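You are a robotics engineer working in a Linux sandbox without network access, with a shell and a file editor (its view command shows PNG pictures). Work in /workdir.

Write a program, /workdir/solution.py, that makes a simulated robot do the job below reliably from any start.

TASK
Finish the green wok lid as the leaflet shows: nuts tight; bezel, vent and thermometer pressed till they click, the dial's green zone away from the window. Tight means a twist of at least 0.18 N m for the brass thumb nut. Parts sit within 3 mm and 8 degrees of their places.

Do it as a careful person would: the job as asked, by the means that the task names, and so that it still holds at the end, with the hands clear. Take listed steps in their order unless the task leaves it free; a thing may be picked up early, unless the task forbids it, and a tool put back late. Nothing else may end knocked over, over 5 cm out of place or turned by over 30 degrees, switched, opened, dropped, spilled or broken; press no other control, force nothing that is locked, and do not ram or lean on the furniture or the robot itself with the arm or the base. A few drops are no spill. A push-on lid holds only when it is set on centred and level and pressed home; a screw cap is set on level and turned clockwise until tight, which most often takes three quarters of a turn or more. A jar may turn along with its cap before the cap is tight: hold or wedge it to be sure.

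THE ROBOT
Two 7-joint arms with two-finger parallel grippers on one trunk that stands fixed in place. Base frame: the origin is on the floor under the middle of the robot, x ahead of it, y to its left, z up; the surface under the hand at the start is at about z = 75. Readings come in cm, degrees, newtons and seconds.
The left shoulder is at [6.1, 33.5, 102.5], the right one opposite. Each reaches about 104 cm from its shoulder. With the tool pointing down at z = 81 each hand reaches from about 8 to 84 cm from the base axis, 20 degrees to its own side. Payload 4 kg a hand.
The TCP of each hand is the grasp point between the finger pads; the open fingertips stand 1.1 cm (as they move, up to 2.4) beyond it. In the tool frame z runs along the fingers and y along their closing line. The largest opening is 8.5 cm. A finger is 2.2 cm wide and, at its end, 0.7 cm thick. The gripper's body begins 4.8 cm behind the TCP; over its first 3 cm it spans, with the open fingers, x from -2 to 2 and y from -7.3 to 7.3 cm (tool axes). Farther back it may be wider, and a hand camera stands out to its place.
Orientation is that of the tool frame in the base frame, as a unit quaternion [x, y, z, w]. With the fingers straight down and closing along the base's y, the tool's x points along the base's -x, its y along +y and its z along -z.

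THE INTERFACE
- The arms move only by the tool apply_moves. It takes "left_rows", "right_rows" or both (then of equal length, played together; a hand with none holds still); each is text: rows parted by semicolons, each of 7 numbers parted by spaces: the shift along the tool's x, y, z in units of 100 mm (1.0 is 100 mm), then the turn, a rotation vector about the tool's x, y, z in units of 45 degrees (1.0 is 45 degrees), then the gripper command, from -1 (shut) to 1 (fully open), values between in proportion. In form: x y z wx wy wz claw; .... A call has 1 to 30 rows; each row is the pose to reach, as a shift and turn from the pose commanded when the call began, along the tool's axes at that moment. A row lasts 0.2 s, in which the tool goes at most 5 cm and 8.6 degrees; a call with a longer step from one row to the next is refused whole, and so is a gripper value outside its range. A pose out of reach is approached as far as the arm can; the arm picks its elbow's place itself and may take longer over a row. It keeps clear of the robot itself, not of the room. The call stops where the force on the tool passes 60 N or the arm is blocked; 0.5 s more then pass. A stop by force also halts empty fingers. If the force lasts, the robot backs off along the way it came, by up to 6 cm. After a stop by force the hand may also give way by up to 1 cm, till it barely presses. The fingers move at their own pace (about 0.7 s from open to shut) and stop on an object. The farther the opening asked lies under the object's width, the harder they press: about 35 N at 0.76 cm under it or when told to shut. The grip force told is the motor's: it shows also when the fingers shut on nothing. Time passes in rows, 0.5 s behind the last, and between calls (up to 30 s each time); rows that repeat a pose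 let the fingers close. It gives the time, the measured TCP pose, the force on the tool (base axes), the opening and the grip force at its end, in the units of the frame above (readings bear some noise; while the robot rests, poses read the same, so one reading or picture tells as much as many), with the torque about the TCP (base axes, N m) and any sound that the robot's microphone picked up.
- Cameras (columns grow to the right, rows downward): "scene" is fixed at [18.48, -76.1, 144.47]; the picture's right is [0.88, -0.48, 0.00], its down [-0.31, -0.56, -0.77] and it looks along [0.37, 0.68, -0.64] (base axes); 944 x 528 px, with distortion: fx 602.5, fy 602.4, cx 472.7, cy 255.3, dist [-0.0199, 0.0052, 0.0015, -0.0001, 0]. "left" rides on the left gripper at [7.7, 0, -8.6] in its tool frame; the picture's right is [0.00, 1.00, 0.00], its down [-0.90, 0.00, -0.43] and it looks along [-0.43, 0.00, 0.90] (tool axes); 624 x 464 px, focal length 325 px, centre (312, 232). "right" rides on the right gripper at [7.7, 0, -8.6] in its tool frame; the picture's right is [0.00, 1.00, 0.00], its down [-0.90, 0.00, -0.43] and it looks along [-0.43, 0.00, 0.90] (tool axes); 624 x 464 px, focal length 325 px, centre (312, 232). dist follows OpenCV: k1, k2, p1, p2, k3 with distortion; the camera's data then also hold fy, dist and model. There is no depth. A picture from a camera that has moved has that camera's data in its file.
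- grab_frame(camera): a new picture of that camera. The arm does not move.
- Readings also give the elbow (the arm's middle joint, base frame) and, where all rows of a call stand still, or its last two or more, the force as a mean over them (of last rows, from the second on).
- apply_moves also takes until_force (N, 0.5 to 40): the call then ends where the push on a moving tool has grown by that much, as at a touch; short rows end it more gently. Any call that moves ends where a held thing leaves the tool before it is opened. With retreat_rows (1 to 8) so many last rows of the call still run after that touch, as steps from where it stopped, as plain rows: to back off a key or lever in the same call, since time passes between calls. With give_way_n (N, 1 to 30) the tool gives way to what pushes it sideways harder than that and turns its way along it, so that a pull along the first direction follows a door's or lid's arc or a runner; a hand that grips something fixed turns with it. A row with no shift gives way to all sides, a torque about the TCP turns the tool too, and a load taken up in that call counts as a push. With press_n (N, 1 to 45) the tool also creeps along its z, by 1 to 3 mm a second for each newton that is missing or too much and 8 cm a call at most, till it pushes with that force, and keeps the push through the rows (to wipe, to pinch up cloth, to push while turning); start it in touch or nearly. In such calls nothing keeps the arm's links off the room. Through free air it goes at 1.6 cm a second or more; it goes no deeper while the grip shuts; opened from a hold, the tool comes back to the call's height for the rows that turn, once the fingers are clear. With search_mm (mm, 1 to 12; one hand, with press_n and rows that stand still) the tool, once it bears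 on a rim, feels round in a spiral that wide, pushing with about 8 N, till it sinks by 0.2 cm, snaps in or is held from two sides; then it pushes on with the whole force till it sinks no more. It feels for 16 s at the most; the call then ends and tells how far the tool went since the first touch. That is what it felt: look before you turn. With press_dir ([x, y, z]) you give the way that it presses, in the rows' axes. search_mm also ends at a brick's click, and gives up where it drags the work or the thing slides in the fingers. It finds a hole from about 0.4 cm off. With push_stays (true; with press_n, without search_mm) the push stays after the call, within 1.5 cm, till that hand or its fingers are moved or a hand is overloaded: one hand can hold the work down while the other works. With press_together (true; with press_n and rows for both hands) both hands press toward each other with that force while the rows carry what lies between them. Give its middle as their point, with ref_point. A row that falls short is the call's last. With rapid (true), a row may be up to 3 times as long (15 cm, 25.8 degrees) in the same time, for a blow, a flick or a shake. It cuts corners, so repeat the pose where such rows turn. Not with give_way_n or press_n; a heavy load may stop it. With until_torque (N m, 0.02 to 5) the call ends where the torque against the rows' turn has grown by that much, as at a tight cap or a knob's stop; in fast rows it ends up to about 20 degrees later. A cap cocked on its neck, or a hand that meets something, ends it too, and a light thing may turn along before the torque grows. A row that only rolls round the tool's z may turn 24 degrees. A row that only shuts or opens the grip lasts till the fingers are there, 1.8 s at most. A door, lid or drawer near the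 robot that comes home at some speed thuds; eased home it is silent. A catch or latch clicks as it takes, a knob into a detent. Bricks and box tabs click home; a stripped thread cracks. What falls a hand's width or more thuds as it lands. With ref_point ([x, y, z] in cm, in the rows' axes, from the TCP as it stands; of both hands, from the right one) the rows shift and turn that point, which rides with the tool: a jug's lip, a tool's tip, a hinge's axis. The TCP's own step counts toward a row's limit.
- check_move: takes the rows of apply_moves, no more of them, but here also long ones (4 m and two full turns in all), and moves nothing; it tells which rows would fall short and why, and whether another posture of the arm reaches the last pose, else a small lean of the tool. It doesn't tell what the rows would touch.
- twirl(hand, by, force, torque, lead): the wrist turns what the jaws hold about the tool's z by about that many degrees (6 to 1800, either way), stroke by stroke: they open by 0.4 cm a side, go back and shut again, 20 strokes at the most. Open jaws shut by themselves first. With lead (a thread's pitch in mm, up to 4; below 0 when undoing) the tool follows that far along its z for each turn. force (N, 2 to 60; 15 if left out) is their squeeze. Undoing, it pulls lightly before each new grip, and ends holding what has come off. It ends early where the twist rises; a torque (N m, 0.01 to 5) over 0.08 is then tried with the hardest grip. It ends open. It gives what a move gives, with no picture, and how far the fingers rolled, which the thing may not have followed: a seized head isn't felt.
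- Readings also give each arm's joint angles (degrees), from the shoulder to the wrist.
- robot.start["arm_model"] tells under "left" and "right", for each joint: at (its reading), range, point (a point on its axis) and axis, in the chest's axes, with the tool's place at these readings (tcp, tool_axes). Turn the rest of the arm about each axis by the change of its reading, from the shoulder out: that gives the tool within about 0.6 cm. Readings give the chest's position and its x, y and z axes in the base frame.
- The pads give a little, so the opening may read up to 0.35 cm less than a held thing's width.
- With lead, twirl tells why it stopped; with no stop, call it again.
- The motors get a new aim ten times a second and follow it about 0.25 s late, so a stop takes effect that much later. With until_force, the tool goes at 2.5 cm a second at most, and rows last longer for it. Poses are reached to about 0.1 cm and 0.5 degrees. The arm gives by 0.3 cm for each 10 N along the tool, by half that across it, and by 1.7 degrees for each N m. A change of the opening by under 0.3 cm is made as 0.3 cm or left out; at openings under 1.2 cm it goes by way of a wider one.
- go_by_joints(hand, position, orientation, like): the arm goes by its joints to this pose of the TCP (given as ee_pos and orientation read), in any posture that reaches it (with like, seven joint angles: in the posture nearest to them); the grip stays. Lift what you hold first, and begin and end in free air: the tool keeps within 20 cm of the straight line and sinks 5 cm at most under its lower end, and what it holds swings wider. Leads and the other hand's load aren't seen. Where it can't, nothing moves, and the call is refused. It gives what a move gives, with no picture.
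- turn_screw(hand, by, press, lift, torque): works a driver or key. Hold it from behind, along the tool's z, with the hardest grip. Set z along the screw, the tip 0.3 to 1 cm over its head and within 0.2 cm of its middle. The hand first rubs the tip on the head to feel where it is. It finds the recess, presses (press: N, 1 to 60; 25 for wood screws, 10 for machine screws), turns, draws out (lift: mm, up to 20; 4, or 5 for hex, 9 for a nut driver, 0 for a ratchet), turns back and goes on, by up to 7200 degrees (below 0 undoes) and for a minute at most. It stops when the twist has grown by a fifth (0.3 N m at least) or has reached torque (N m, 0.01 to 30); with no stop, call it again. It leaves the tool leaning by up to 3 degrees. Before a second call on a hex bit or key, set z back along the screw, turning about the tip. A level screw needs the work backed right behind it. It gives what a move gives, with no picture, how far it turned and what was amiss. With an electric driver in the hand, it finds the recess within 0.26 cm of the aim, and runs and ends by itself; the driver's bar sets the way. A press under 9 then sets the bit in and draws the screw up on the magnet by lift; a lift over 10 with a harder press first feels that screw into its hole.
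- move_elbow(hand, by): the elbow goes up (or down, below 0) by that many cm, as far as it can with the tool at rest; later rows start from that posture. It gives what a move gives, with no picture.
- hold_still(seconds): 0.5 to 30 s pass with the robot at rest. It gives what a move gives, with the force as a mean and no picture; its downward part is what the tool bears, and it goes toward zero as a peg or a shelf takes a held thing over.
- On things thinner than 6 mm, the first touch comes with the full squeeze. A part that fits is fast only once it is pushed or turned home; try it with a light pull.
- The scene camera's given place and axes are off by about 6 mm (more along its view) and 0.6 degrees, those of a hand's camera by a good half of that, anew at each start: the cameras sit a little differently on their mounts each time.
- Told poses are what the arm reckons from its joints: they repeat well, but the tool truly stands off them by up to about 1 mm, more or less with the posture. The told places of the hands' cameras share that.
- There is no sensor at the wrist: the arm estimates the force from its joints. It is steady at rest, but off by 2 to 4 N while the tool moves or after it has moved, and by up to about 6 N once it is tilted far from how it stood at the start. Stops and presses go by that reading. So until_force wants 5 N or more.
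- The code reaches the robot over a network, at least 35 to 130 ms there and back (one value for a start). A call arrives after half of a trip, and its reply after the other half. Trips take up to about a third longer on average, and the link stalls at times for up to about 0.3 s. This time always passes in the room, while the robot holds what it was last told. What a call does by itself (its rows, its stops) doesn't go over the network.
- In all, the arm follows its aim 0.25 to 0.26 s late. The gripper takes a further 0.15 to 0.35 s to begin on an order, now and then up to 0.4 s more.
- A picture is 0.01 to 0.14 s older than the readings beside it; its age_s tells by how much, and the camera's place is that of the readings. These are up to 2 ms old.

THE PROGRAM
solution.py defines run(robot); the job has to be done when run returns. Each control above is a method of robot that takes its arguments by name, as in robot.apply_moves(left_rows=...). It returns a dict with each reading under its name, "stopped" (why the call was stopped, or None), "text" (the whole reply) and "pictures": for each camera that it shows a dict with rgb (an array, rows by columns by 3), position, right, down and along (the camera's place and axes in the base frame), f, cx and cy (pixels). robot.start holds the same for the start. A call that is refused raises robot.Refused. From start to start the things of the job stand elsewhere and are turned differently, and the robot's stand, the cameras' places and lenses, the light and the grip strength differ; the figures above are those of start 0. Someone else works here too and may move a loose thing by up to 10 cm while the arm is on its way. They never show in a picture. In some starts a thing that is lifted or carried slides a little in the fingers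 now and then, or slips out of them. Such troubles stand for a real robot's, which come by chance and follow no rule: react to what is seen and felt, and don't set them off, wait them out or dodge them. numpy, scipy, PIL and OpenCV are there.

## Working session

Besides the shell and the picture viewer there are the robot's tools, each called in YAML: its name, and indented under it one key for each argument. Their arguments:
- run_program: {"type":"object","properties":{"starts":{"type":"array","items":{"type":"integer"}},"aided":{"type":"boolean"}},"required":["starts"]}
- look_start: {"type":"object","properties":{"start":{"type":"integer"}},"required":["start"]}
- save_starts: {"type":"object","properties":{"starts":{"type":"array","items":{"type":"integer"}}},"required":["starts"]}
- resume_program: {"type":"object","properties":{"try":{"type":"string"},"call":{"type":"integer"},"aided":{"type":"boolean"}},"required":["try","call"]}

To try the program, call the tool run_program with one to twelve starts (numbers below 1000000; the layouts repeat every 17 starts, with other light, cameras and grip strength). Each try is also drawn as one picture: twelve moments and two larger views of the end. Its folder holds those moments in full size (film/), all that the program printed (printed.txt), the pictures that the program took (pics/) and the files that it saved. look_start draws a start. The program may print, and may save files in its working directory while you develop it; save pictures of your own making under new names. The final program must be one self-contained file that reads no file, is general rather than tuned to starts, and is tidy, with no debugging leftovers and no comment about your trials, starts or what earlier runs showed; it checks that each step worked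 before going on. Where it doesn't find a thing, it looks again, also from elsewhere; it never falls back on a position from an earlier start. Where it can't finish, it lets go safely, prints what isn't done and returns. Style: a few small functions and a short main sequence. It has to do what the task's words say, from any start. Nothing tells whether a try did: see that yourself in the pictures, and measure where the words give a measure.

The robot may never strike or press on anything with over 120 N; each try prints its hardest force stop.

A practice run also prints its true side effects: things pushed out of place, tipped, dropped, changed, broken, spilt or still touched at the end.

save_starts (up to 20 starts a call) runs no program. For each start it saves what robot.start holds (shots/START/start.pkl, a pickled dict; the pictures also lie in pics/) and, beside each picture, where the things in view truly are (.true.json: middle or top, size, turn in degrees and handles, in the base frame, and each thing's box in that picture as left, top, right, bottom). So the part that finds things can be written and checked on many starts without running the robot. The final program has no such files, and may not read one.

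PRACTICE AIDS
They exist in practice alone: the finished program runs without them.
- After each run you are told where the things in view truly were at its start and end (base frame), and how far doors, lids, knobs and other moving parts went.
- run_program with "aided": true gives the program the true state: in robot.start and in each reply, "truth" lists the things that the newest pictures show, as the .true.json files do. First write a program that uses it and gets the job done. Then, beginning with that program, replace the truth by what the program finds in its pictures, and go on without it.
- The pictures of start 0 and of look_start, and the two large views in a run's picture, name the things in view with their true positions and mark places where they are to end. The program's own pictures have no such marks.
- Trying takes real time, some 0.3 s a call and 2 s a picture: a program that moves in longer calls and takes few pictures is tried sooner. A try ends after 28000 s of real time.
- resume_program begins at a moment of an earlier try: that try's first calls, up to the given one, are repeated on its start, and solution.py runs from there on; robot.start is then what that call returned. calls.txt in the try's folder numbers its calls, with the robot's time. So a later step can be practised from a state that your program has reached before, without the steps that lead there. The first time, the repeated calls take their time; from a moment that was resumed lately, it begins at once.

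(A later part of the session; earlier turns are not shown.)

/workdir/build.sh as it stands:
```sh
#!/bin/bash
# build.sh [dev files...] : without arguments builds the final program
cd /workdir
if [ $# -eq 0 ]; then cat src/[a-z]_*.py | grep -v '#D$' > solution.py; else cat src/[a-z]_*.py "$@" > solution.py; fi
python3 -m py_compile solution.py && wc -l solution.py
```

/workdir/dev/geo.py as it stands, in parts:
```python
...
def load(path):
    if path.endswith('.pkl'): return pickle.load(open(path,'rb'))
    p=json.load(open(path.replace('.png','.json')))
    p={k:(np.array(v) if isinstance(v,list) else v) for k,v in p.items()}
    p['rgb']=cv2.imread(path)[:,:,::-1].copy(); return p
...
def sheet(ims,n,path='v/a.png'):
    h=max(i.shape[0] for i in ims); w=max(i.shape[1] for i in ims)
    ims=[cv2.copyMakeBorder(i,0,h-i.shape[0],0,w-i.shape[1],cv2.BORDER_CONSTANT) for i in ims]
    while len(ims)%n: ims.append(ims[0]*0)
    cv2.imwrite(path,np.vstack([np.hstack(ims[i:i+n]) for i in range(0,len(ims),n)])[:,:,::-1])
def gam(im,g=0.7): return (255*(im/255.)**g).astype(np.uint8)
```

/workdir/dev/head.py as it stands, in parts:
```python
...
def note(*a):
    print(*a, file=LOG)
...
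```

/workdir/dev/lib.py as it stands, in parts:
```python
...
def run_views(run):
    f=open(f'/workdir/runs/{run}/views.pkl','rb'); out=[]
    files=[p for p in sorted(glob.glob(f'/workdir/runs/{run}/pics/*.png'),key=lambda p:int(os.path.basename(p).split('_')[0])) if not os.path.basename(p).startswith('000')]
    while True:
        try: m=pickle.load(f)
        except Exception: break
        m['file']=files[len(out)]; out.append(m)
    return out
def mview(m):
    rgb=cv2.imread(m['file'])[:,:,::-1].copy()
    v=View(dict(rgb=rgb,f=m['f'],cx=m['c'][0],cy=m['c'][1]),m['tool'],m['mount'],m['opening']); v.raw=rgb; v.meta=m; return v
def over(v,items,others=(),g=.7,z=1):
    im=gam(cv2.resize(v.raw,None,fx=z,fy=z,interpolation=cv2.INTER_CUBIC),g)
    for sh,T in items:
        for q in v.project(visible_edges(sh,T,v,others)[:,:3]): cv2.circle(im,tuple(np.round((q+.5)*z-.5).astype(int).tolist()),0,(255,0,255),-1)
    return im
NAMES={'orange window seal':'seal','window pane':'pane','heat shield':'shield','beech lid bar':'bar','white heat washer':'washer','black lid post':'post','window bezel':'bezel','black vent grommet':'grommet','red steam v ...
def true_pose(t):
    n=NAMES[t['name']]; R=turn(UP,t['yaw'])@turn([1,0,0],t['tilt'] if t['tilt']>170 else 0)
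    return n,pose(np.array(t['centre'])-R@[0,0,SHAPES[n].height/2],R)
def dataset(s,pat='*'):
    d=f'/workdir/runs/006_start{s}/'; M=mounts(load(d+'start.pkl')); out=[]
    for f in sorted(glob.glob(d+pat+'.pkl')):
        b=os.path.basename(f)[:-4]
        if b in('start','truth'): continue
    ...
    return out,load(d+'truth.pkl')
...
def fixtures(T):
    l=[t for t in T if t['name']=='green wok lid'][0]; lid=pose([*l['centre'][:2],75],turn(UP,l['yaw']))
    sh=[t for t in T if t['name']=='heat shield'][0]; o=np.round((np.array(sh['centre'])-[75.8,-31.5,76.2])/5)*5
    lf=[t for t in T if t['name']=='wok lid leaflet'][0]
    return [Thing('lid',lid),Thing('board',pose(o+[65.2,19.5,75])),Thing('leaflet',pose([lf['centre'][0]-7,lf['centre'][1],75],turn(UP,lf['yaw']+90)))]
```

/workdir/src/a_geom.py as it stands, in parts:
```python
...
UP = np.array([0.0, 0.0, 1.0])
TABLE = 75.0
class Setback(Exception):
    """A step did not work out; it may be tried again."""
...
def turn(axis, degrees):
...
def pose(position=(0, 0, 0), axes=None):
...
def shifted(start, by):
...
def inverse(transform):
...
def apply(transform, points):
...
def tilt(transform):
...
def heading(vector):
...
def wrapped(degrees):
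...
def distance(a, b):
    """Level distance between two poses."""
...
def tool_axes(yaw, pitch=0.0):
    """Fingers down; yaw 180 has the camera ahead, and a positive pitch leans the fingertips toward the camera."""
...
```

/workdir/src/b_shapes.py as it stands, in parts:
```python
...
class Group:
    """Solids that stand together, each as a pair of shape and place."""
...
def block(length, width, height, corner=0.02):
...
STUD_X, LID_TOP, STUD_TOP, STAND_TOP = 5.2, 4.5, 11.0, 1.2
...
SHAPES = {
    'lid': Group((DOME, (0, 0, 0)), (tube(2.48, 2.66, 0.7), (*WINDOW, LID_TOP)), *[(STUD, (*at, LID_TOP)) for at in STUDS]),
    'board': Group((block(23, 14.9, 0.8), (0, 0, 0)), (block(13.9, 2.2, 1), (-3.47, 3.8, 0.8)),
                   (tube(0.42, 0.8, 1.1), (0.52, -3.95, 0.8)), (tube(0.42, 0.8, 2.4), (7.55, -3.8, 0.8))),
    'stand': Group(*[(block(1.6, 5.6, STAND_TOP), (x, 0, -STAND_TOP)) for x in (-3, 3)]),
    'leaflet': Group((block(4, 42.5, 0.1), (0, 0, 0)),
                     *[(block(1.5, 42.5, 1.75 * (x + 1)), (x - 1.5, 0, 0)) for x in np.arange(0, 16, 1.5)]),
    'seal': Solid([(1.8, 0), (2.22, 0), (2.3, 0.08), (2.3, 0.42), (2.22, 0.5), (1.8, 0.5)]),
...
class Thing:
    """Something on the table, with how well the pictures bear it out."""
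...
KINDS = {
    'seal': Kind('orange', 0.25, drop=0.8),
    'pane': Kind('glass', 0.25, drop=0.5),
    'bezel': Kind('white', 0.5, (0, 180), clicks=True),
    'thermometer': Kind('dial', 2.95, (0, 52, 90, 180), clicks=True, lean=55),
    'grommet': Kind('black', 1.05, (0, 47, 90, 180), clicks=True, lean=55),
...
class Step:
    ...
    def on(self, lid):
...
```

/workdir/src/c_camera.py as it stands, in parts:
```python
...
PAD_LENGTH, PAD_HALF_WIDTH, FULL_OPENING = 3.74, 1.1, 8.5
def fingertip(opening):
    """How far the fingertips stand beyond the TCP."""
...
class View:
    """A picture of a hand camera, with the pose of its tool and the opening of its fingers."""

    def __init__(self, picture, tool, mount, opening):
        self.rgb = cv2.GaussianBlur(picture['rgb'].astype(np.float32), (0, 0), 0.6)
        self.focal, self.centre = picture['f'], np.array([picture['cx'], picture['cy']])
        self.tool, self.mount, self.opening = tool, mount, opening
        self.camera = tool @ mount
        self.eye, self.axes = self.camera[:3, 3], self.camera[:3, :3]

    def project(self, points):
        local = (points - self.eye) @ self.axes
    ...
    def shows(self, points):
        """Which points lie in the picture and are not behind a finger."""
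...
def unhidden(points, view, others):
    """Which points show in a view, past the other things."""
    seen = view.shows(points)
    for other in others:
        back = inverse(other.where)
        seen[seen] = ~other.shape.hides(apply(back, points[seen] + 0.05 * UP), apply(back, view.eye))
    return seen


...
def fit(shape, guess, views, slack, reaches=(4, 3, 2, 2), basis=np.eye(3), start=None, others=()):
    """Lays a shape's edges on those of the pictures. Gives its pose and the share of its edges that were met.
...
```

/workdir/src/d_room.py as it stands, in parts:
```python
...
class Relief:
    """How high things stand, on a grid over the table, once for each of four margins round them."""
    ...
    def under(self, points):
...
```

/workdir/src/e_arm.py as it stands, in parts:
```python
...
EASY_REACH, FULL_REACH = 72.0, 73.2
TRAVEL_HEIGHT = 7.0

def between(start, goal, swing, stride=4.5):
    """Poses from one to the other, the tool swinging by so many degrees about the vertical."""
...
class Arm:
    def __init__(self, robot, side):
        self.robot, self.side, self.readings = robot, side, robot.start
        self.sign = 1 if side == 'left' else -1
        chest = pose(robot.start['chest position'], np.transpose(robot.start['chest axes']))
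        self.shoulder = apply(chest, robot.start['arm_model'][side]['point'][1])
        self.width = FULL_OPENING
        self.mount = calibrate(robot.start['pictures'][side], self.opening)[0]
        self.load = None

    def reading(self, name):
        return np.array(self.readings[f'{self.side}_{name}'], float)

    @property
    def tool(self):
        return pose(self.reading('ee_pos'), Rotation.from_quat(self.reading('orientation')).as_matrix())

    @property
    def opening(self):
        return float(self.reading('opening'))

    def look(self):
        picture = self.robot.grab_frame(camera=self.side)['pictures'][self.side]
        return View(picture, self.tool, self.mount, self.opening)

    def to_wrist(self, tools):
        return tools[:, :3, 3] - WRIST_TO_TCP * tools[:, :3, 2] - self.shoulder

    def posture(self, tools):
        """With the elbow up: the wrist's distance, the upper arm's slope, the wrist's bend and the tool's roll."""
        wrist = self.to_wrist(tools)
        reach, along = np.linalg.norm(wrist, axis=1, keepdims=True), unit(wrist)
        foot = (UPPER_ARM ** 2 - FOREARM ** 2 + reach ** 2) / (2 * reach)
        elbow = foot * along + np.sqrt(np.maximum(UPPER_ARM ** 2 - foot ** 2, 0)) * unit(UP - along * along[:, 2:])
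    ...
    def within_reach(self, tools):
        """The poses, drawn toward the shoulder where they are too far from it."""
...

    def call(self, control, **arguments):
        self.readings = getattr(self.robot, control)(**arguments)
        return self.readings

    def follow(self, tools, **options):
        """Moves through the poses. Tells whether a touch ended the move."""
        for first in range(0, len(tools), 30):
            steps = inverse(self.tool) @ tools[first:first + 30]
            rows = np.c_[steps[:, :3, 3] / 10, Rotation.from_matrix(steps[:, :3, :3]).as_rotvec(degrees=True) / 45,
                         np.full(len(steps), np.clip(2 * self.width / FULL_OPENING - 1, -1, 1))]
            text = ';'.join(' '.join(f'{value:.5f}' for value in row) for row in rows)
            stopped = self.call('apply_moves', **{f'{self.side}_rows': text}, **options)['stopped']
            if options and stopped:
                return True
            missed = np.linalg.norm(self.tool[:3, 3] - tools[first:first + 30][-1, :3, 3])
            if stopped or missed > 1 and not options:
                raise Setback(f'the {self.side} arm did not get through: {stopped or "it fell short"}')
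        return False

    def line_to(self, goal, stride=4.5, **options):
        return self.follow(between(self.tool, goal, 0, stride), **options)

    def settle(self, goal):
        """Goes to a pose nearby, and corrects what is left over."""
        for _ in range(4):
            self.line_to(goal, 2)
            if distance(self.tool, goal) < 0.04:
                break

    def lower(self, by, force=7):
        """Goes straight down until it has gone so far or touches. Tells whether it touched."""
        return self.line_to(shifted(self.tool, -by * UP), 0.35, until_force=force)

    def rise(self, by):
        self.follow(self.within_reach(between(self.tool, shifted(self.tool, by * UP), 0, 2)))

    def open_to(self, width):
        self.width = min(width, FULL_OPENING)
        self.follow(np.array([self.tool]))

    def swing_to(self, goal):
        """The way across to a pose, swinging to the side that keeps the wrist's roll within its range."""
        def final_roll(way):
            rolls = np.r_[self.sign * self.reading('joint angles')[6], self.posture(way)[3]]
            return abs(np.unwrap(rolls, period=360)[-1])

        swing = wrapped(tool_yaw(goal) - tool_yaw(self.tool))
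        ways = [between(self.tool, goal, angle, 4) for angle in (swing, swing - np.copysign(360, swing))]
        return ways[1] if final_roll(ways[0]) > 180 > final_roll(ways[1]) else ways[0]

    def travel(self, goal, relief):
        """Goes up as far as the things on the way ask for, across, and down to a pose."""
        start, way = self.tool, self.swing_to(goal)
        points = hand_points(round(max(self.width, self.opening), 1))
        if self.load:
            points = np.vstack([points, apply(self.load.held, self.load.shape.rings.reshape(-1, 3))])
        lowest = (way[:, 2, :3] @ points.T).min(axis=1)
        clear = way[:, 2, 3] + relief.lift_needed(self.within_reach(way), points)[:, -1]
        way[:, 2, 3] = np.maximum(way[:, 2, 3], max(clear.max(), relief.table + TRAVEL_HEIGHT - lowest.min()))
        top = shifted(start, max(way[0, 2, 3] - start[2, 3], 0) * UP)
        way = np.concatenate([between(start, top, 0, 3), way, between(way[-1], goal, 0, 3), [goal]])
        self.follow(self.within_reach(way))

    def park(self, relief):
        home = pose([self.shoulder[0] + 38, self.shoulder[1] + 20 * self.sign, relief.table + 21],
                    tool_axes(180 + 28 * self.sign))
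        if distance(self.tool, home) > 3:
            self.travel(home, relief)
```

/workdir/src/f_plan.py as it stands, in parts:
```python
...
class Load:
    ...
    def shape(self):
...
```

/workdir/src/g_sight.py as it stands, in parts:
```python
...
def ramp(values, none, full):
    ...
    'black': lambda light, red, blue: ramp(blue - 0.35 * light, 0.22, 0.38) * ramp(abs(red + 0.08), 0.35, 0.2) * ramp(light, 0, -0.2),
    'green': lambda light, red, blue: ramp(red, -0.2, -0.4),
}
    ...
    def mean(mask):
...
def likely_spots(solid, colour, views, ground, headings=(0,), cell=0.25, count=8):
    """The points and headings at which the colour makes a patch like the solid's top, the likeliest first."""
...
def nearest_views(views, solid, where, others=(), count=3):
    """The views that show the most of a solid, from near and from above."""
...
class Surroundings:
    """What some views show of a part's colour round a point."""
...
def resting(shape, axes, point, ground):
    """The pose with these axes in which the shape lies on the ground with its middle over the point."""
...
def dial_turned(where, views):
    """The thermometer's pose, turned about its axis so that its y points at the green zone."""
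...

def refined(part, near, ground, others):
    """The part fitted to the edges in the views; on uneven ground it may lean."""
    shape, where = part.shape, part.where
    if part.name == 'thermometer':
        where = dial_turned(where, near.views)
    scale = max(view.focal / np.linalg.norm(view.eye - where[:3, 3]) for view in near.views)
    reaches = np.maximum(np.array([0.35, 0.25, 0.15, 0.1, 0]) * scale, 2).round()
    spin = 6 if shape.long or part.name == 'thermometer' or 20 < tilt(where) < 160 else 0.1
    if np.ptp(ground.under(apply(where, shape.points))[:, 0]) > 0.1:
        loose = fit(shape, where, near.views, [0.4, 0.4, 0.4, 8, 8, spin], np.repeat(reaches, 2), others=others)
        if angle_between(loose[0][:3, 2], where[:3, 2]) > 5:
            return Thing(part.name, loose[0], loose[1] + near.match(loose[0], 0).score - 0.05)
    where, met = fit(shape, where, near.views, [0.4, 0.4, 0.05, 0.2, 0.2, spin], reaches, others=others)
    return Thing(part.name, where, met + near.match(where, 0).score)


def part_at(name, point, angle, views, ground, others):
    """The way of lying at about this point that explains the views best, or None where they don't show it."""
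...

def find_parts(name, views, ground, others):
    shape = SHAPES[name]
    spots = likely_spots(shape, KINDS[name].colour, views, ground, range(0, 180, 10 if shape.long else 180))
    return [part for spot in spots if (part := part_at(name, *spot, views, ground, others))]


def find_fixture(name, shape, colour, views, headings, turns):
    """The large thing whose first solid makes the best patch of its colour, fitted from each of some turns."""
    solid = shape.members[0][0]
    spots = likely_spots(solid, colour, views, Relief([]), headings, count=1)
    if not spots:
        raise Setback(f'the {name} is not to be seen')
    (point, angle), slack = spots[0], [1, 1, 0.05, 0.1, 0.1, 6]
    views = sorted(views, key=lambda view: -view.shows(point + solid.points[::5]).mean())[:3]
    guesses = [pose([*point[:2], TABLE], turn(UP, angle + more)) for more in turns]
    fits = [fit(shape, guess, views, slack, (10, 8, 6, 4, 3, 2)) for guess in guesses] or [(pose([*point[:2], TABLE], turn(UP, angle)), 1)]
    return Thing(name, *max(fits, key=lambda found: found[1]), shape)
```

View /workdir/v/a.png

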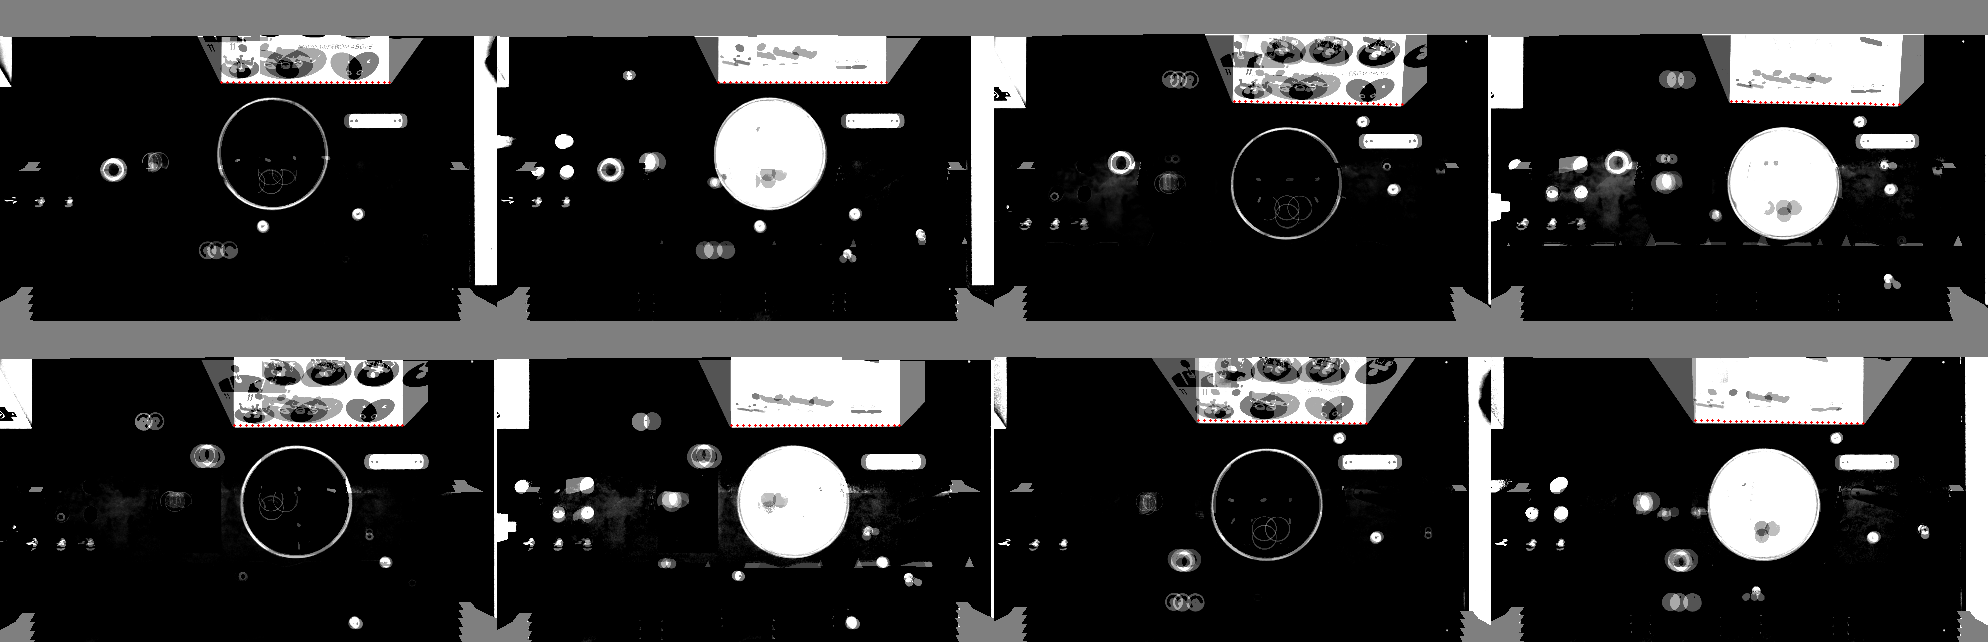

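```bash
cd /workdir && python3 - <<'E'
p='src/b_shapes.py'; s=open(p).read()
s=s.replace('''    'leaflet': Group((block(4, 42.5, 0.1), (0, 0, 0)),
                     *[(block(1.5, 42.5, 1.75 * (x + 1)), (x - 1.5, 0, 0)) for x in np.arange(0, 16, 1.5)]),''','''    'leaflet': Group((block(10, 42.5, 0.1), (0, 0, 0)),
                     *[(block(1.5, 43, 1.75 * (x + 1.5)), (x - 4.3, 0, 0)) for x in np.arange(0, 16, 1.5)]),''')
open(p,'w').write(s)
p='src/g_sight.py'; s=open(p).read()
s=s.replace("""    'green': lambda""","""    'print': lambda light, red, blue: ramp(np.maximum(blue, -red), 0.08, 0.16),
    'green': lambda""")
i=s.index('def find_fixture')
s=s[:i]+'''def find_patch(name, colour, views, headings):
    """A large thing, placed where its first solid makes the best patch of its colour."""
    spots = likely_spots(SHAPES[name].members[0][0], colour, views, Relief([]), headings, count=1)
    if not spots:
        raise Setback(f'the {name} is not to be seen')
    return Thing(name, pose([*spots[0][0][:2], TABLE], turn(UP, spots[0][1])))


def fitted_all_round(thing, shape, views, step):
    """The thing, fitted to the views from the turn about the vertical that suits them best."""
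    points = apply(thing.where, shape.members[0][0].points[::5])
    views = sorted(views, key=lambda view: -view.shows(points).mean())[:3]
    slack = [1, 1, 0.05, 0.1, 0.1, 6]
    tries = [fit(shape, thing.where @ pose(axes=turn(UP, angle)), views[:2], slack, (10, 8, 6, 4)) for angle in range(0, 360, step)]
    fits = [fit(shape, where, views, slack, (6, 5, 4, 3, 2, 2)) for where, _ in sorted(tries, key=lambda found: -found[1])[:5]]
    return Thing(thing.name, *max(fits, key=lambda found: found[1]), shape)
'''
open(p,'w').write(s)
s=open('dev/lib.py').read().replace("lf['centre'][0]-7","lf['centre'][0]-4.3"); open('dev/lib.py','w').write(s)
E
cat > /tmp/s6.py <<'E'
exec(open('dev/lib.py').read())
for s in map(int,sys.argv[1:]):
    views,T=dataset(s,'survey*'); fix=fixtures(T); out=[]
    for f,(c,h,st) in zip(fix,[('green',(0,),10),('pine',range(0,180,10),180),('print',range(-10,11,2),0)]):
        t0=time.time(); g=find_patch(f.name,c,views,h)
        if st: g=fitted_all_round(g,g.shape,views,st)
        out.append('%s %.2f %s h%.1f t%.1f'%(f.name,g.score,(g.where-f.where)[:3,3].round(2),wrapped(heading(g.where[:3,0])-heading(f.where[:3,0])),time.time()-t0))
    print(s,' | '.join(out))
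E
(python3 /tmp/s6.py 17 19 23 24 > /tmp/o1 & python3 /tmp/s6.py 25 27 29 30 > /tmp/o2; wait); cat /tmp/o1 /tmp/o2
```

```text
17 lid 0.65 [-0.08 -0.06 -0.01] h0.4 t1.9 | board 0.61 [ 0.09 -0.    0.  ] h0.0 t0.9 | leaflet 0.00 [-0.15 -0.3   0.  ] h0.0 t0.8
19 lid 0.57 [ 0.03 -0.03  0.06] h0.0 t2.0 | board 0.54 [ 0.21  0.02 -0.07] h-0.1 t1.0 | leaflet 0.00 [-0.1  -2.75  0.  ] h0.0 t0.7
23 lid 0.61 [-0.1   0.04 -0.19] h0.3 t2.1 | board 0.61 [0.15 0.13 0.02] h0.1 t0.9 | leaflet 0.00 [-0.4  -0.15  0.  ] h0.0 t0.7
24 lid 0.67 [-0.11 -0.12 -0.13] h-0.1 t2.0 | board 0.60 [ 0.05 -0.02 -0.05] h0.1 t0.9 | leaflet 0.00 [-0.55 -2.45  0.  ] h0.0 t0.7
25 lid 0.67 [ 0.02  0.02 -0.03] h0.1 t1.9 | board 0.61 [ 0.01  0.12 -0.07] h0.1 t0.9 | leaflet 0.00 [-0.45  0.05  0.  ] h-1.0 t0.8
27 lid 0.61 [0.11 0.09 0.02] h-0.6 t1.8 | board 0.63 [ 0.05  0.02 -0.  ] h-0.0 t0.9 | leaflet 0.00 [-0.3   0.25  0.  ] h0.0 t0.7
29 lid 0.68 [ 0.03  0.02 -0.04] h0.0 t1.8 | board 0.61 [ 0.01  0.03 -0.08] h-0.1 t0.8 | leaflet 0.00 [-0.55 -0.3   0.  ] h-1.0 t0.6
30 lid 0.61 [ 0.01 -0.02 -0.07] h0.3 t1.8 | board 0.56 [-0.01 -0.03  0.05] h0.0 t0.9 | leaflet 0.00 [-0.45  0.15  0.  ] h1.0 t0.7
```

```bash
cd /workdir && sed -i "s/block(10, 42.5, 0.1)/block(4, 42.5, 0.1)/; s/(x - 4.3, 0, 0)/(x - 1.3, 0, 0)/" src/b_shapes.py && sed -i "s/\[0\]-4.3/[0]-7.5/" dev/lib.py && cat > /tmp/s8.py <<'E'
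exec(open('dev/lib.py').read())
rng=np.random.default_rng(0)
for s in map(int,sys.argv[1:]):
    views,T=dataset(s,'survey*'); fix=fixtures(T)
    g=find_patch('leaflet','print',views,range(-10,11,2)); print(s,'leaflet',(g.where-fix[2].where)[:2,3])
    far,_=dataset(s,'far*'); near,_=dataset(s,'near*'); ground=Relief(fix[:2])
    parts=[true_pose(t) for t in T if t['name'] in NAMES]
    for a,b in zip(far,near):
        n=a.name.split('_')[-1]; W=min((W for k,W in parts if k==n),key=lambda W:distance(W,b.tool))
        c=apply(W,[0,0,SHAPES[n].height/2]); out=[]; t0=time.time()
        for vs in [a],[b],[a,b]:
            p=part_at(n,apply(W,SHAPES[n].middle)+np.r_[rng.normal(0,.25,2),0],heading(W[:3,0])+rng.uniform(-5,5),vs,ground,fix)
            if p is None: out.append('None'); continue
            out.append((p.score,*(apply(p.where,[0,0,p.shape.height/2])-c),tilt(p.where)-tilt(W)))
        bad=any(o=='None' or o[0]<1.25 or np.abs(o[1:4]).max()>.2 or abs(o[4])>3 for o in out)
        if bad: print(s,'%-11s'%n,'h%.0f/%.0f'%(a.eye[2]-75,b.eye[2]-75),*['None' if o=='None' else '| %.2f [%.2f %.2f %.2f] t%.0f'%o for o in out],'%.1fs'%(time.time()-t0))
E
(python3 /tmp/s8.py 17 19 23 24 > /tmp/o1 & python3 /tmp/s8.py 25 27 29 30 > /tmp/o2; wait); cat /tmp/o1 /tmp/o2
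```

```text
17 leaflet [ 0.05 -0.3 ]
17 seal        h23/17 | 1.42 [-0.03 -0.10 -0.07] t6 | 1.56 [0.00 -0.06 0.04] t0 | 1.57 [-0.01 -0.07 0.04] t0 0.3s
17 valve       h23/15 | 1.48 [0.02 -0.08 -0.01] t-180 | 1.36 [0.03 -0.02 -0.01] t-0 | 1.39 [0.02 0.01 -0.04] t-0 1.7s
17 pane        h23/16 | 1.58 [-0.02 0.05 -0.27] t6 | 1.43 [-0.02 0.01 -0.01] t0 | 1.48 [-0.02 0.03 -0.24] t6 0.2s
17 grommet     h26/17 | 1.32 [0.03 -0.08 0.05] t0 | 1.22 [0.02 -0.04 0.04] t0 | 1.26 [0.02 -0.05 0.05] t0 1.8s
19 leaflet [0.1 0.5]
19 seal        h23/16 | 1.43 [0.04 -0.04 -0.15] t16 | 1.57 [0.03 -0.06 -0.00] t0 | 1.50 [0.06 -0.04 0.04] t0 0.3s
19 bezel       h25/17 | 1.46 [0.17 -0.16 -0.46] t10 | 1.62 [0.07 -0.16 -0.29] t11 | 1.43 [0.09 -0.16 -0.22] t15 0.6s
23 leaflet [-0.2  -0.15]
23 pane        h23/16 | 1.63 [-0.11 0.12 -0.36] t5 | 1.41 [-0.07 0.13 -0.03] t0 | 1.53 [-0.11 0.13 -0.29] t6 0.2s
24 leaflet [-0.1  0.3]
24 seal        h24/17 | 1.43 [-0.10 0.11 -0.26] t12 | 1.52 [-0.04 0.05 0.03] t0 | 1.49 [-0.05 0.05 0.01] t0 0.4s
24 pane        h24/17 | 1.75 [-0.11 -0.03 -0.33] t5 | 1.58 [-0.09 -0.04 -0.25] t5 | 1.64 [-0.09 -0.03 -0.25] t5 0.2s
24 bezel       h26/18 | 1.44 [0.03 0.04 -0.46] t11 | 1.64 [-0.03 0.01 -0.22] t12 | 1.48 [-0.02 0.02 -0.18] t15 0.6s
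25 leaflet [-0.25  0.05]
25 valve       h24/16 | 1.63 [-0.04 0.14 0.06] t8 | 1.56 [-0.10 0.08 0.04] t33 | 1.43 [0.02 0.14 0.00] t0 2.2s
25 seal        h24/17 | 1.45 [-0.13 -0.03 -0.19] t5 | 1.64 [-0.08 0.08 0.02] t0 | 1.57 [-0.09 0.05 -0.02] t0 0.3s
25 bezel       h24/15 | 1.58 [-0.12 0.21 -0.13] t0 | 1.37 [-0.13 0.19 -0.16] t0 | 1.50 [-0.14 0.21 -0.19] t0 0.4s
27 leaflet [-0.1   0.25]
27 pane        h23/16 | 1.70 [-0.09 0.02 -0.34] t7 | 1.44 [-0.07 0.06 -0.03] t0 | 1.50 [-0.10 0.04 -0.27] t6 0.2s
27 bezel       h25/17 | 1.55 [0.05 -0.02 -0.47] t12 | 1.60 [-0.03 0.01 -0.22] t14 | 1.49 [-0.02 0.00 -0.17] t16 0.6s
29 leaflet [-0.1  -0.05]
29 seal        h24/17 | 1.49 [-0.09 0.02 -0.19] t17 | 1.60 [-0.05 0.00 -0.00] t0 | 1.58 [-0.05 0.01 0.00] t0 0.4s
29 pane        h24/17 | 1.66 [-0.07 0.02 -0.34] t6 | 1.45 [-0.09 0.03 -0.28] t6 | 1.53 [-0.07 0.03 -0.28] t6 0.2s
30 leaflet [ 0.  -0.1]
30 bezel       h23/15 | 1.45 [-0.13 -0.04 -0.32] t10 | 1.45 [-0.18 -0.07 -0.21] t10 | 1.36 [-0.11 -0.06 -0.10] t10 0.6s
30 seal        h23/16 | 1.34 [-0.11 -0.04 -0.18] t12 | 1.53 [-0.10 -0.02 0.03] t0 | 1.50 [-0.09 -0.01 0.03] t0 0.3s
30 valve       h23/16 | 1.51 [-0.05 -0.06 -0.01] t0 | 1.44 [-0.24 0.09 -0.07] t40 | 1.47 [-0.04 -0.04 -0.04] t0 1.8s
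30 grommet     h23/15 | 1.29 [-0.12 0.00 0.09] t90 | 1.23 [-0.07 0.02 0.08] t90 | 1.26 [-0.11 0.01 0.05] t90 1.6s
30 pane        h23/16 | 1.61 [-0.13 0.01 -0.33] t5 | 1.39 [-0.09 0.04 -0.02] t0 | 1.45 [-0.08 0.01 -0.02] t0 0.3s
```

```bash
cd /workdir && python3 - <<'E'
p='src/g_sight.py'; s=open(p).read()
i=s.index('def refined'); j=s.index('def find_parts')
s=s[:i]+'''def ways_to_lie(shape, where, ground):
    """The pose set down on the ground and, where that is uneven, also tipped as far as it would go."""
    middle, axes = apply(where, shape.middle), where[:3, :3]
    ways = [resting(shape, axes, middle, ground)]
    if np.ptp(ground.under(apply(where, shape.points))[:, 0]) > 0.1:
        tips = [turn(turn(UP, a)[0], by) for a in range(0, 360, 15) for by in range(6, 31, 2)]
        tipped = min((resting(shape, tip @ axes, middle, ground) for tip in tips), key=lambda at: apply(at, shape.middle)[2])
        if apply(tipped, shape.middle)[2] < apply(ways[0], shape.middle)[2]:
            ways.append(tipped)
    return ways


def refined(where, near, others, loose=False):
    """The part, fitted from this pose to the edges in the views and scored by edges and colour."""
    if near.name == 'thermometer':
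        where = dial_turned(where, near.views)
    scale = max(view.focal / np.linalg.norm(view.eye - where[:3, 3]) for view in near.views)
    reaches = np.maximum(np.array([0.35, 0.25, 0.15, 0.1, 0]) * scale, 2).round()
    spin = 6 if near.shape.long or near.name == 'thermometer' or 35 < tilt(where) < 145 else 0.1
    slack = [0.4, 0.4, 0.1, 1, 1, spin] if loose else [0.4, 0.4, 0.02, 0.1, 0.1, spin]
    where, met = fit(near.shape, where, near.views, slack, reaches, others=others)
    return Thing(near.name, where, met + near.match(where, 0).score)


def readings_at(name, point, angle, views, ground, others):
    """The ways in which a part may be lying at about this point, the one that the views bear out best first."""
    shape, kind = SHAPES[name], KINDS[name]
    views = nearest_views(views, shape, pose(point - shape.middle, turn(UP, angle)), others)
    near, found = Surroundings(name, point, views, others), []
    for rest, lift in itertools.product(kind.rests if views else (), (0, STAND_TOP * UP) if name == 'shield' else (0,)):
        angles = angle + np.array([-4, 0, 4]) if shape.long else range(0, 360, 20 if rest % 180 else 360)
        poses = [shifted(resting(shape, turn(UP, a) @ turn([1, 0, 0], rest), point, ground), lift) for a in angles]
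        for match in sorted(map(near.match, poses), key=lambda part: -part.score)[:1 if shape.long else 3]:
            for tipped, where in enumerate(ways_to_lie(shape, match.where, ground) if match.score > 0.2 else ()):
                found.append(refined(shifted(where, lift), near, others, tipped))
                found[-1].score -= 0.05 * bool(rest % 180)
    return sorted(found, key=lambda part: -part.score)


'''+s[j:]
s=s.replace("return [part for spot in spots if (part := part_at(name, *spot, views, ground, others))]","return [part for spot in spots for part in readings_at(name, *spot, views, ground, others)[:1]]")
open(p,'w').write(s)
E
cat > /tmp/s8.py <<'E'
exec(open('dev/lib.py').read())
rng=np.random.default_rng(0)
def summ(R):
    d={}
    for p in R: d.setdefault(int(round(tilt(p.where)/5)*5),p.score)
    return ' '.join('%d:%.2f'%kv for kv in list(d.items())[:3])
for s in map(int,sys.argv[1:]):
    views,T=dataset(s,'survey*'); fix=fixtures(T)
    far,_=dataset(s,'far*'); near,_=dataset(s,'near*'); ground=Relief(fix[:2])
    parts=[true_pose(t) for t in T if t['name'] in NAMES]
    for a,b in zip(far,near):
        n=a.name.split('_')[-1]; W=min((W for k,W in parts if k==n),key=lambda W:distance(W,b.tool))
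        c=apply(W,[0,0,SHAPES[n].height/2]); out=[]; bad=False
        for vs in views,[a],[a,b]:
            R=readings_at(n,apply(W,SHAPES[n].middle)+np.r_[rng.normal(0,.25,2),0],heading(W[:3,0])+rng.uniform(-5,5),vs,ground,fix)
            p=R[0]; e=apply(p.where,[0,0,p.shape.height/2])-c; o=[q for q in R if abs(tilt(q.where)-tilt(p.where))>5]
            bad|=p.score<1.2 or abs(tilt(p.where)-tilt(W))>3 or bool(o and o[0].score>p.score-.12) or abs(e[2])>.12
            out.append('| '+summ(R)+' z%.2f'%e[2])
        if bad: print(s,'%-8s'%n,*out)
E
(python3 /tmp/s8.py 17 19 23 24 > /tmp/o1 & python3 /tmp/s8.py 25 27 29 30 > /tmp/o2; wait); cat /tmp/o1 /tmp/o2
```

```text
17 valve    | 180:1.47 40:1.34 0:1.34 z-0.00 | 0:1.47 180:1.46 40:1.23 z-0.00 | 180:1.42 0:1.27 40:1.06 z-0.01
19 valve    | 0:1.54 40:1.49 180:1.25 z-0.01 | 0:1.53 40:1.43 180:1.27 z-0.00 | 0:1.46 40:1.41 180:1.21 z-0.01
19 bezel    | 10:1.29 0:1.02 180:0.92 z-0.11 | 10:1.46 180:1.27 170:1.10 z-0.30 | 10:1.46 0:1.17 180:1.15 z-0.23
23 valve    | 0:1.31 40:1.31 180:1.22 z-0.00 | 0:1.65 40:1.41 180:1.25 z-0.00 | 0:1.64 40:1.41 180:1.25 z-0.00
24 valve    | 0:1.43 40:1.31 180:1.13 z-0.01 | 0:1.73 40:1.45 180:1.28 z-0.00 | 0:1.65 40:1.42 180:1.17 z-0.00
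24 bezel    | 15:1.29 0:0.99 180:0.90 z-0.04 | 15:1.43 180:1.27 170:1.18 z-0.25 | 15:1.52 0:1.20 180:1.16 z-0.18
25 valve    | 0:1.54 40:1.50 30:1.43 z-0.01 | 0:1.50 30:1.49 40:1.47 z0.00 | 0:1.43 40:1.42 30:1.36 z0.00
27 bezel    | 10:1.37 0:1.16 180:1.00 z-0.03 | 15:1.57 180:1.33 0:1.19 z-0.31 | 15:1.53 0:1.27 180:1.15 z-0.16
29 valve    | 0:1.64 40:1.53 180:1.15 z-0.01 | 0:1.48 40:1.36 180:1.23 z-0.00 | 0:1.46 40:1.34 180:1.20 z-0.01
30 bezel    | 10:1.28 0:0.96 180:0.84 z0.01 | 10:1.45 180:1.09 170:1.06 z-0.19 | 10:1.41 180:0.93 0:0.93 z-0.10
30 valve    | 0:1.53 40:1.36 180:1.04 z-0.01 | 0:1.52 40:1.34 180:1.24 z-0.00 | 0:1.44 40:1.39 180:1.20 z-0.01
30 grommet  | 90:1.35 45:0.91 180:0.84 z0.09 | 90:1.28 45:0.92 180:0.83 z0.10 | 90:1.24 45:0.89 0:0.76 z0.09
```

```bash
cd /workdir && python3 - <<'E'
p='src/e_arm.py'; s=open(p).read()
s=s.replace("TRAVEL_HEIGHT = 7.0","TRAVEL_HEIGHT = TABLE + STUD_TOP + 1.5")
s=s.replace("        self.load = None\n\n    def reading","        self.load, self.clicks = None, 0\n\n    def reading")
s=s.replace('''        return View(picture, self.tool, self.mount, self.opening)
''','''        held = [Thing(self.load.name, self.tool @ self.load.held)] if self.load else []
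        return View(picture, self.tool, self.mount, self.opening, held)
''')
i=s.index('    def call('); j=s.index('    def swing_to')
s=s[:i]+'''    def call(self, control, **arguments):
        """Runs a control, counts the clicks that were heard, and tells why it stopped."""
        try:
            self.readings = getattr(self.robot, control)(**arguments)
        except self.robot.Refused as refusal:
            raise Setback(f'{control} was refused: {refusal}') from refusal
        self.clicks += self.readings['text'].count('snap')
        if self.load and self.opening < self.load.width - 0.55:
            name, self.load = self.load.name, None
            raise Setback(f'the {name} has left the fingers')
        return self.readings['stopped']

    def play(self, tools, **options):
        """Moves through up to 30 poses. Tells why it stopped."""
        steps = inverse(self.tool) @ tools
        rows = np.c_[steps[:, :3, 3] / 10, Rotation.from_matrix(steps[:, :3, :3]).as_rotvec(degrees=True) / 45,
                     np.full(len(steps), np.clip(2 * self.width / FULL_OPENING - 1, -1, 1))]
        text = ';'.join(' '.join(f'{value:.5f}' for value in row) for row in rows)
        return self.call('apply_moves', **{f'{self.side}_rows': text}, **options)

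    def follow(self, tools):
        """Moves through poses in free air."""
        for leg in np.array_split(tools, len(tools) // 30 + 1):
            stopped = self.play(leg)
            if not stopped and 0.5 < np.linalg.norm((self.tool - leg[-1])[:3, 3]) < 4:
                stopped = self.play(between(self.tool, leg[-1], 0, 2))
            if stopped or np.linalg.norm((self.tool - leg[-1])[:3, 3]) > 1:
                raise Setback(f'the {self.side} arm did not get through: {stopped or "it fell short"}')

    def settle(self, goal):
        """Goes to a pose nearby, and corrects what is left over."""
        for _ in range(3):
            self.follow(np.concatenate([between(self.tool, goal, 0, 1.5), [goal] * 2]))
            if distance(self.tool, goal) < 0.07:
                break

    def lower(self, by, force=7, stride=0.3):
        """Goes straight down until it has gone so far or touches. Tells whether it touched."""
        return bool(self.play(between(self.tool, shifted(self.tool, -by * UP), 0, max(stride, by / 29)), until_force=force))

    def rise(self, by):
        self.follow(self.within_reach(between(self.tool, shifted(self.tool, by * UP), 0, 2)))

    def open_to(self, width):
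        self.width = np.clip(width, 0, FULL_OPENING)
        self.play(np.array([self.tool]))

'''+s[j:]
s=s.replace("self.load.shape.rings.reshape(-1, 3)","self.load.shape.points").replace("relief.table + TRAVEL_HEIGHT","TRAVEL_HEIGHT").replace("relief.table + 21","TABLE + 21")
i=s.index('    def park(')
s=s[:i]+'''    @property
    def home(self):
        return pose([self.shoulder[0] + 38, self.shoulder[1] + 20 * self.sign, TABLE + 23], tool_axes(180 + 28 * self.sign))

    def park(self, relief):
        if distance(self.tool, self.home) > 3:
            self.travel(self.home, relief)

    def unwind(self):
        """Goes home by its joints, in the posture that the plans count on."""
        self.call('go_by_joints', hand=self.side, position=self.home[:3, 3].tolist(), like=[-28, 25, 0, 85, 0, 70, 0],
                  orientation=Rotation.from_matrix(self.home[:3, :3]).as_quat().tolist())
'''
open(p,'w').write(s)
p='src/c_camera.py'; s=open(p).read()
s=s.replace('''with the pose of its tool and the opening of its fingers."""

    def __init__(self, picture, tool, mount, opening):''','''with the pose of its tool, the opening of its fingers and what they hold."""

    def __init__(self, picture, tool, mount, opening, held=()):''').replace("self.tool, self.mount, self.opening = tool, mount, opening","self.tool, self.mount, self.opening, self.held = tool, mount, opening, held")
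s=s.replace("    for other in others:\n        back","    for other in (*others, *view.held):\n        back")
open(p,'w').write(s)
E
cat > dev/seal.py <<'E'

def run(robot):
    arm = Arm(robot, 'left'); arm.unwind(); empty = Relief([])
    arm.travel(pose([50, 25, 101], tool_axes(180)), empty); arm.look()
    def seal(): return [t for t in robot.last if t['name'] == 'orange window seal'][0]
    def show(tag):
        arm.look(); t = seal(); note('>>>', tag, t['centre'], t['size'], t['tilt'], t['foot_top_z'], 'tcp', arm.tool[:3, 3], 'w', arm.opening)
    for tag, off, w0, w1, tipz in [('out.6', 0, 5.6, 4.0, -0.3), ('out1.0', 0, 5.6, 3.6, -0.3), ('out1.0 shallow', 0, 5.6, 3.6, 0.05), ('wall', 1.85, 2.0, 0, 0.0), ('wall-x', -1.85, 2.0, 0, -0.3), ('inside', 0, 0, 2.2, 0.1)]:
        t = seal(); c = t['centre']
        tool = pose([c[0], c[1] + off, t['foot_top_z'][0] + tipz + fingertip(w1)], tool_axes(180))
        arm.open_to(w0)
        arm.settle(shifted(tool, 3 * UP)); arm.lower(3); arm.open_to(w1); show(tag + ' shut')
        arm.rise(4); show(tag + ' up')
        arm.follow(between(arm.tool, shifted(arm.tool, [0, -8, 0]), 0, 4)); arm.follow(between(arm.tool, shifted(arm.tool, [0, 8, 0]), 0, 4)); show(tag + ' shaken')
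        arm.settle(shifted(tool, 2 * UP)); arm.lower(1.9); arm.open_to(w0); arm.rise(4); show(tag + ' back')
E
./build.sh dev/seal.py dev/head.py
```

```text
1008 solution.py
```

run_program:
  starts: [11]
  aided: true

```text
start 11: the program ran to its end; ended at 124 s after 99 calls; force stops 0; side effects: none; picture: runs/009_start11/film.png
truly, at the start (base frame, cm): green wok lid middle [62.5, -7.5, 80.5], turned -89.0 degrees; orange window seal middle [53.1, 23.3, 77.0], turned -90.0 degrees; window pane middle [60.9, 23.3, 77.0], turned -90.0 degrees; heat shield middle [70.8, -31.5, 76.3], turned -90.0 degrees; beech lid bar middle [61.8, -43.0, 75.8], turned 54.0 degrees; white heat washer middle [48.4, -34.4, 75.4], turned -97.0 degrees; black lid post middle [58.7, -26.1, 76.4], turned -44.0 degrees; white heat washer middle [30.4, -22.6, 75.4], turned 35.0 degrees; black lid post middle [58.3, -32.6, 76.4], turned 112.0 degrees; window bezel middle [81.3, 17.5, 75.6], turned -11.0 degrees; black vent grommet middle [80.7, 29.8, 75.7], turned 92.0 degrees; red steam valve middle [52.7, 11.5, 76.0], turned -70.0 degrees; lid thermometer middle [40.4, 14.7, 76.8], turned -69.0 degrees; brass thumb nut middle [37.2, -6.5, 75.7], turned 32.0 degrees; brass thumb nut middle [39.2, -14.7, 75.7], turned 44.0 degrees; eye nut middle [51.3, 44.4, 77.0], turned -90.0 degrees
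truly, at the end (base frame, cm): green wok lid middle [62.5, -7.5, 80.5], turned -89.0 degrees; orange window seal middle [52.9, 28.5, 75.7], turned 95.0 degrees; window pane middle [60.9, 23.3, 77.0], turned -90.0 degrees; heat shield middle [70.8, -31.5, 76.3], turned -90.0 degrees; beech lid bar middle [61.8, -43.0, 75.8], turned 54.0 degrees; white heat washer middle [48.4, -34.4, 75.4], turned -97.0 degrees; black lid post middle [58.7, -26.1, 76.4], turned -44.0 degrees; white heat washer middle [30.4, -22.6, 75.4], turned 35.0 degrees; black lid post middle [58.3, -32.6, 76.4], turned 112.0 degrees; window bezel middle [81.3, 17.5, 75.6], turned -11.0 degrees; black vent grommet middle [80.7, 29.8, 75.7], turned 92.0 degrees; red steam valve middle [52.7, 11.5, 76.0], turned -70.0 degrees; lid thermometer middle [40.4, 14.7, 76.8], turned -69.0 degrees; brass thumb nut middle [37.2, -6.5, 75.7], turned 32.0 degrees; brass thumb nut middle [39.2, -14.7, 75.7], turned 44.0 degrees; eye nut middle [51.3, 44.4, 77.0], turned -90.0 degrees
```

```bash
cd /workdir && grep -E ">>>|stopped" runs/009_start11/log.txt | cut -c1-200; cat > /tmp/s9.py <<'E'
exec(open('dev/lib.py').read())
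V=run_views('009_start11')
sheet([gam(mview(m).raw[150:420,170:460]) for m in V[1:]],6)
E
python3 /tmp/s9.py
```

```text
>>> out.6 shut [53.1, 23.3, 77.0] [4.6, 4.6, 0.5] 0 [76.8, 77.3] tcp [53.15 23.28 78.76] w 4.07
>>> out.6 up [52.8, 27.7, 76.4] [4.6, 4.6, 0.5] 174 [75.9, 76.9] tcp [53.03 23.27 82.77] w 4.05
>>> out.6 shaken [52.9, 27.6, 75.9] [4.6, 4.6, 0.5] 163 [74.9, 76.9] tcp [53.04 23.32 82.74] w 4.05
>>> out.6 back [52.9, 27.7, 75.9] [4.6, 4.6, 0.5] 163 [74.9, 76.8] tcp [53.08 23.34 82.91] w 5.63
  #23 t38 apply left_rows=11 until_force=7 [52.89 27.68 78.14] F [-1.  2.  1.] Tz -0.15 w5.68/0 q [ -3  43 -14 100  15  39 -19] | stopped in row 10 (left hand): the force on the tool changed by as muc
>>> out1.0 shut [52.8, 28.2, 75.8] [4.6, 4.6, 0.5] 166 [74.9, 76.6] tcp [52.97 27.7  78.09] w 3.63
>>> out1.0 up [52.8, 28.2, 75.8] [4.6, 4.6, 0.5] 166 [74.9, 76.6] tcp [52.96 27.69 82.07] w 3.63
>>> out1.0 shaken [52.8, 28.2, 75.8] [4.6, 4.6, 0.5] 166 [74.9, 76.6] tcp [52.9  27.71 82.12] w 3.63
  #32 t46 apply left_rows=7 until_force=7 [52.91 27.69 78.09] F [0. 1. 0.] Tz -0.13 w3.63/0 q [ -2  43 -13 100  14  39 -18] | stopped in row 5 (left hand): the force on the tool changed by as much as 
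>>> out1.0 back [52.8, 28.2, 75.8] [4.6, 4.6, 0.5] 166 [74.9, 76.6] tcp [52.9  27.72 82.06] w 5.63
  #38 t54 apply left_rows=11 until_force=7 [52.87 28.23 78.16] F [ 0. -0.  0.] Tz -0.12 w5.63/0 q [ -2  42 -12 101  14  38 -18] | stopped in row 10 (left hand): the force on the tool changed by as muc
>>> out1.0 shallow shut [52.9, 28.8, 75.7] [4.6, 4.6, 0.5] 168 [74.9, 76.5] tcp [52.86 28.23 78.15] w 3.63
>>> out1.0 shallow up [52.9, 28.8, 75.7] [4.6, 4.6, 0.5] 168 [74.9, 76.5] tcp [52.89 28.2  82.22] w 3.63
>>> out1.0 shallow shaken [52.9, 28.8, 75.7] [4.6, 4.6, 0.5] 168 [74.9, 76.5] tcp [52.84 28.22 82.12] w 3.63
  #49 t65 apply left_rows=7 until_force=7 [52.82 28.27 78.08] F [ 1. -1. -0.] Tz -0.01 w3.63/0 q [ -2  42 -11 100  12  38 -16] | stopped in row 7 (left hand): the force on the tool changed by as much 
>>> out1.0 shallow back [52.9, 28.8, 75.7] [4.6, 4.6, 0.5] 168 [74.9, 76.5] tcp [52.82 28.29 82.09] w 5.63
  #55 t74 apply left_rows=11 until_force=7 [52.89 30.55 77.4 ] F [ 0. -1.  1.] Tz 0.01 w1.96/0 q [ -4  43 -11 101  13  37 -14] | stopped in row 11 (left hand): the force on the tool changed by as much
>>> wall shut [52.9, 28.8, 75.7] [4.6, 4.6, 0.5] 168 [74.9, 76.5] tcp [52.89 30.56 77.43] w 0.85
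>>> wall up [52.9, 28.8, 79.7] [4.6, 4.6, 0.5] 169 [79.0, 80.5] tcp [52.82 30.57 81.46] w 0.85
>>> wall shaken [52.8, 28.8, 79.6] [4.6, 4.6, 0.5] 169 [78.9, 80.3] tcp [52.85 30.58 81.37] w 0.85
>>> wall back [52.9, 28.8, 75.7] [4.6, 4.6, 0.5] 168 [74.9, 76.5] tcp [52.85 30.61 81.4 ] w 2.05
  #71 t91 apply left_rows=11 until_force=7 [52.91 26.95 78.19] F [ 1. -2.  1.] Tz -0.15 w2.05/0 q [  1  42 -10 100  10  39 -16] | stopped in row 9 (left hand): the force on the tool changed by as much
>>> wall-x shut [52.9, 28.8, 75.9] [4.6, 4.6, 0.5] 174 [75.4, 76.5] tcp [52.92 26.94 78.21] w 0.85
>>> wall-x up [52.9, 28.9, 79.9] [4.6, 4.6, 0.5] 174 [79.3, 80.4] tcp [52.89 26.97 82.21] w 0.85
>>> wall-x shaken [52.9, 28.8, 79.8] [4.6, 4.6, 0.5] 174 [79.3, 80.4] tcp [52.85 26.88 82.14] w 0.85
  #81 t100 apply left_rows=7 until_force=7 [52.87 26.98 78.23] F [ 0.  1. -0.] Tz -0.02 w0.85/33 q [  1  42  -9 100  10  39 -16] | stopped in row 6 (left hand): the force on the tool changed by as muc
>>> wall-x back [52.9, 28.8, 75.7] [4.6, 4.6, 0.5] 168 [74.9, 76.5] tcp [52.89 26.92 82.21] w 2.05
>>> inside shut [52.9, 28.8, 75.9] [4.6, 4.6, 0.5] 175 [75.4, 76.4] tcp [52.89 28.87 77.43] w 2.32
>>> inside up [52.9, 28.7, 79.9] [4.6, 4.6, 0.5] 175 [79.4, 80.3] tcp [52.92 28.82 81.39] w 2.32
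>>> inside shaken [52.9, 28.7, 79.8] [4.6, 4.6, 0.5] 175 [79.4, 80.3] tcp [52.94 28.87 81.36] w 2.32
>>> inside back [52.9, 28.5, 75.7] [4.6, 4.6, 0.5] 168 [74.9, 76.5] tcp [52.92 28.81 81.55] w 0.0
```

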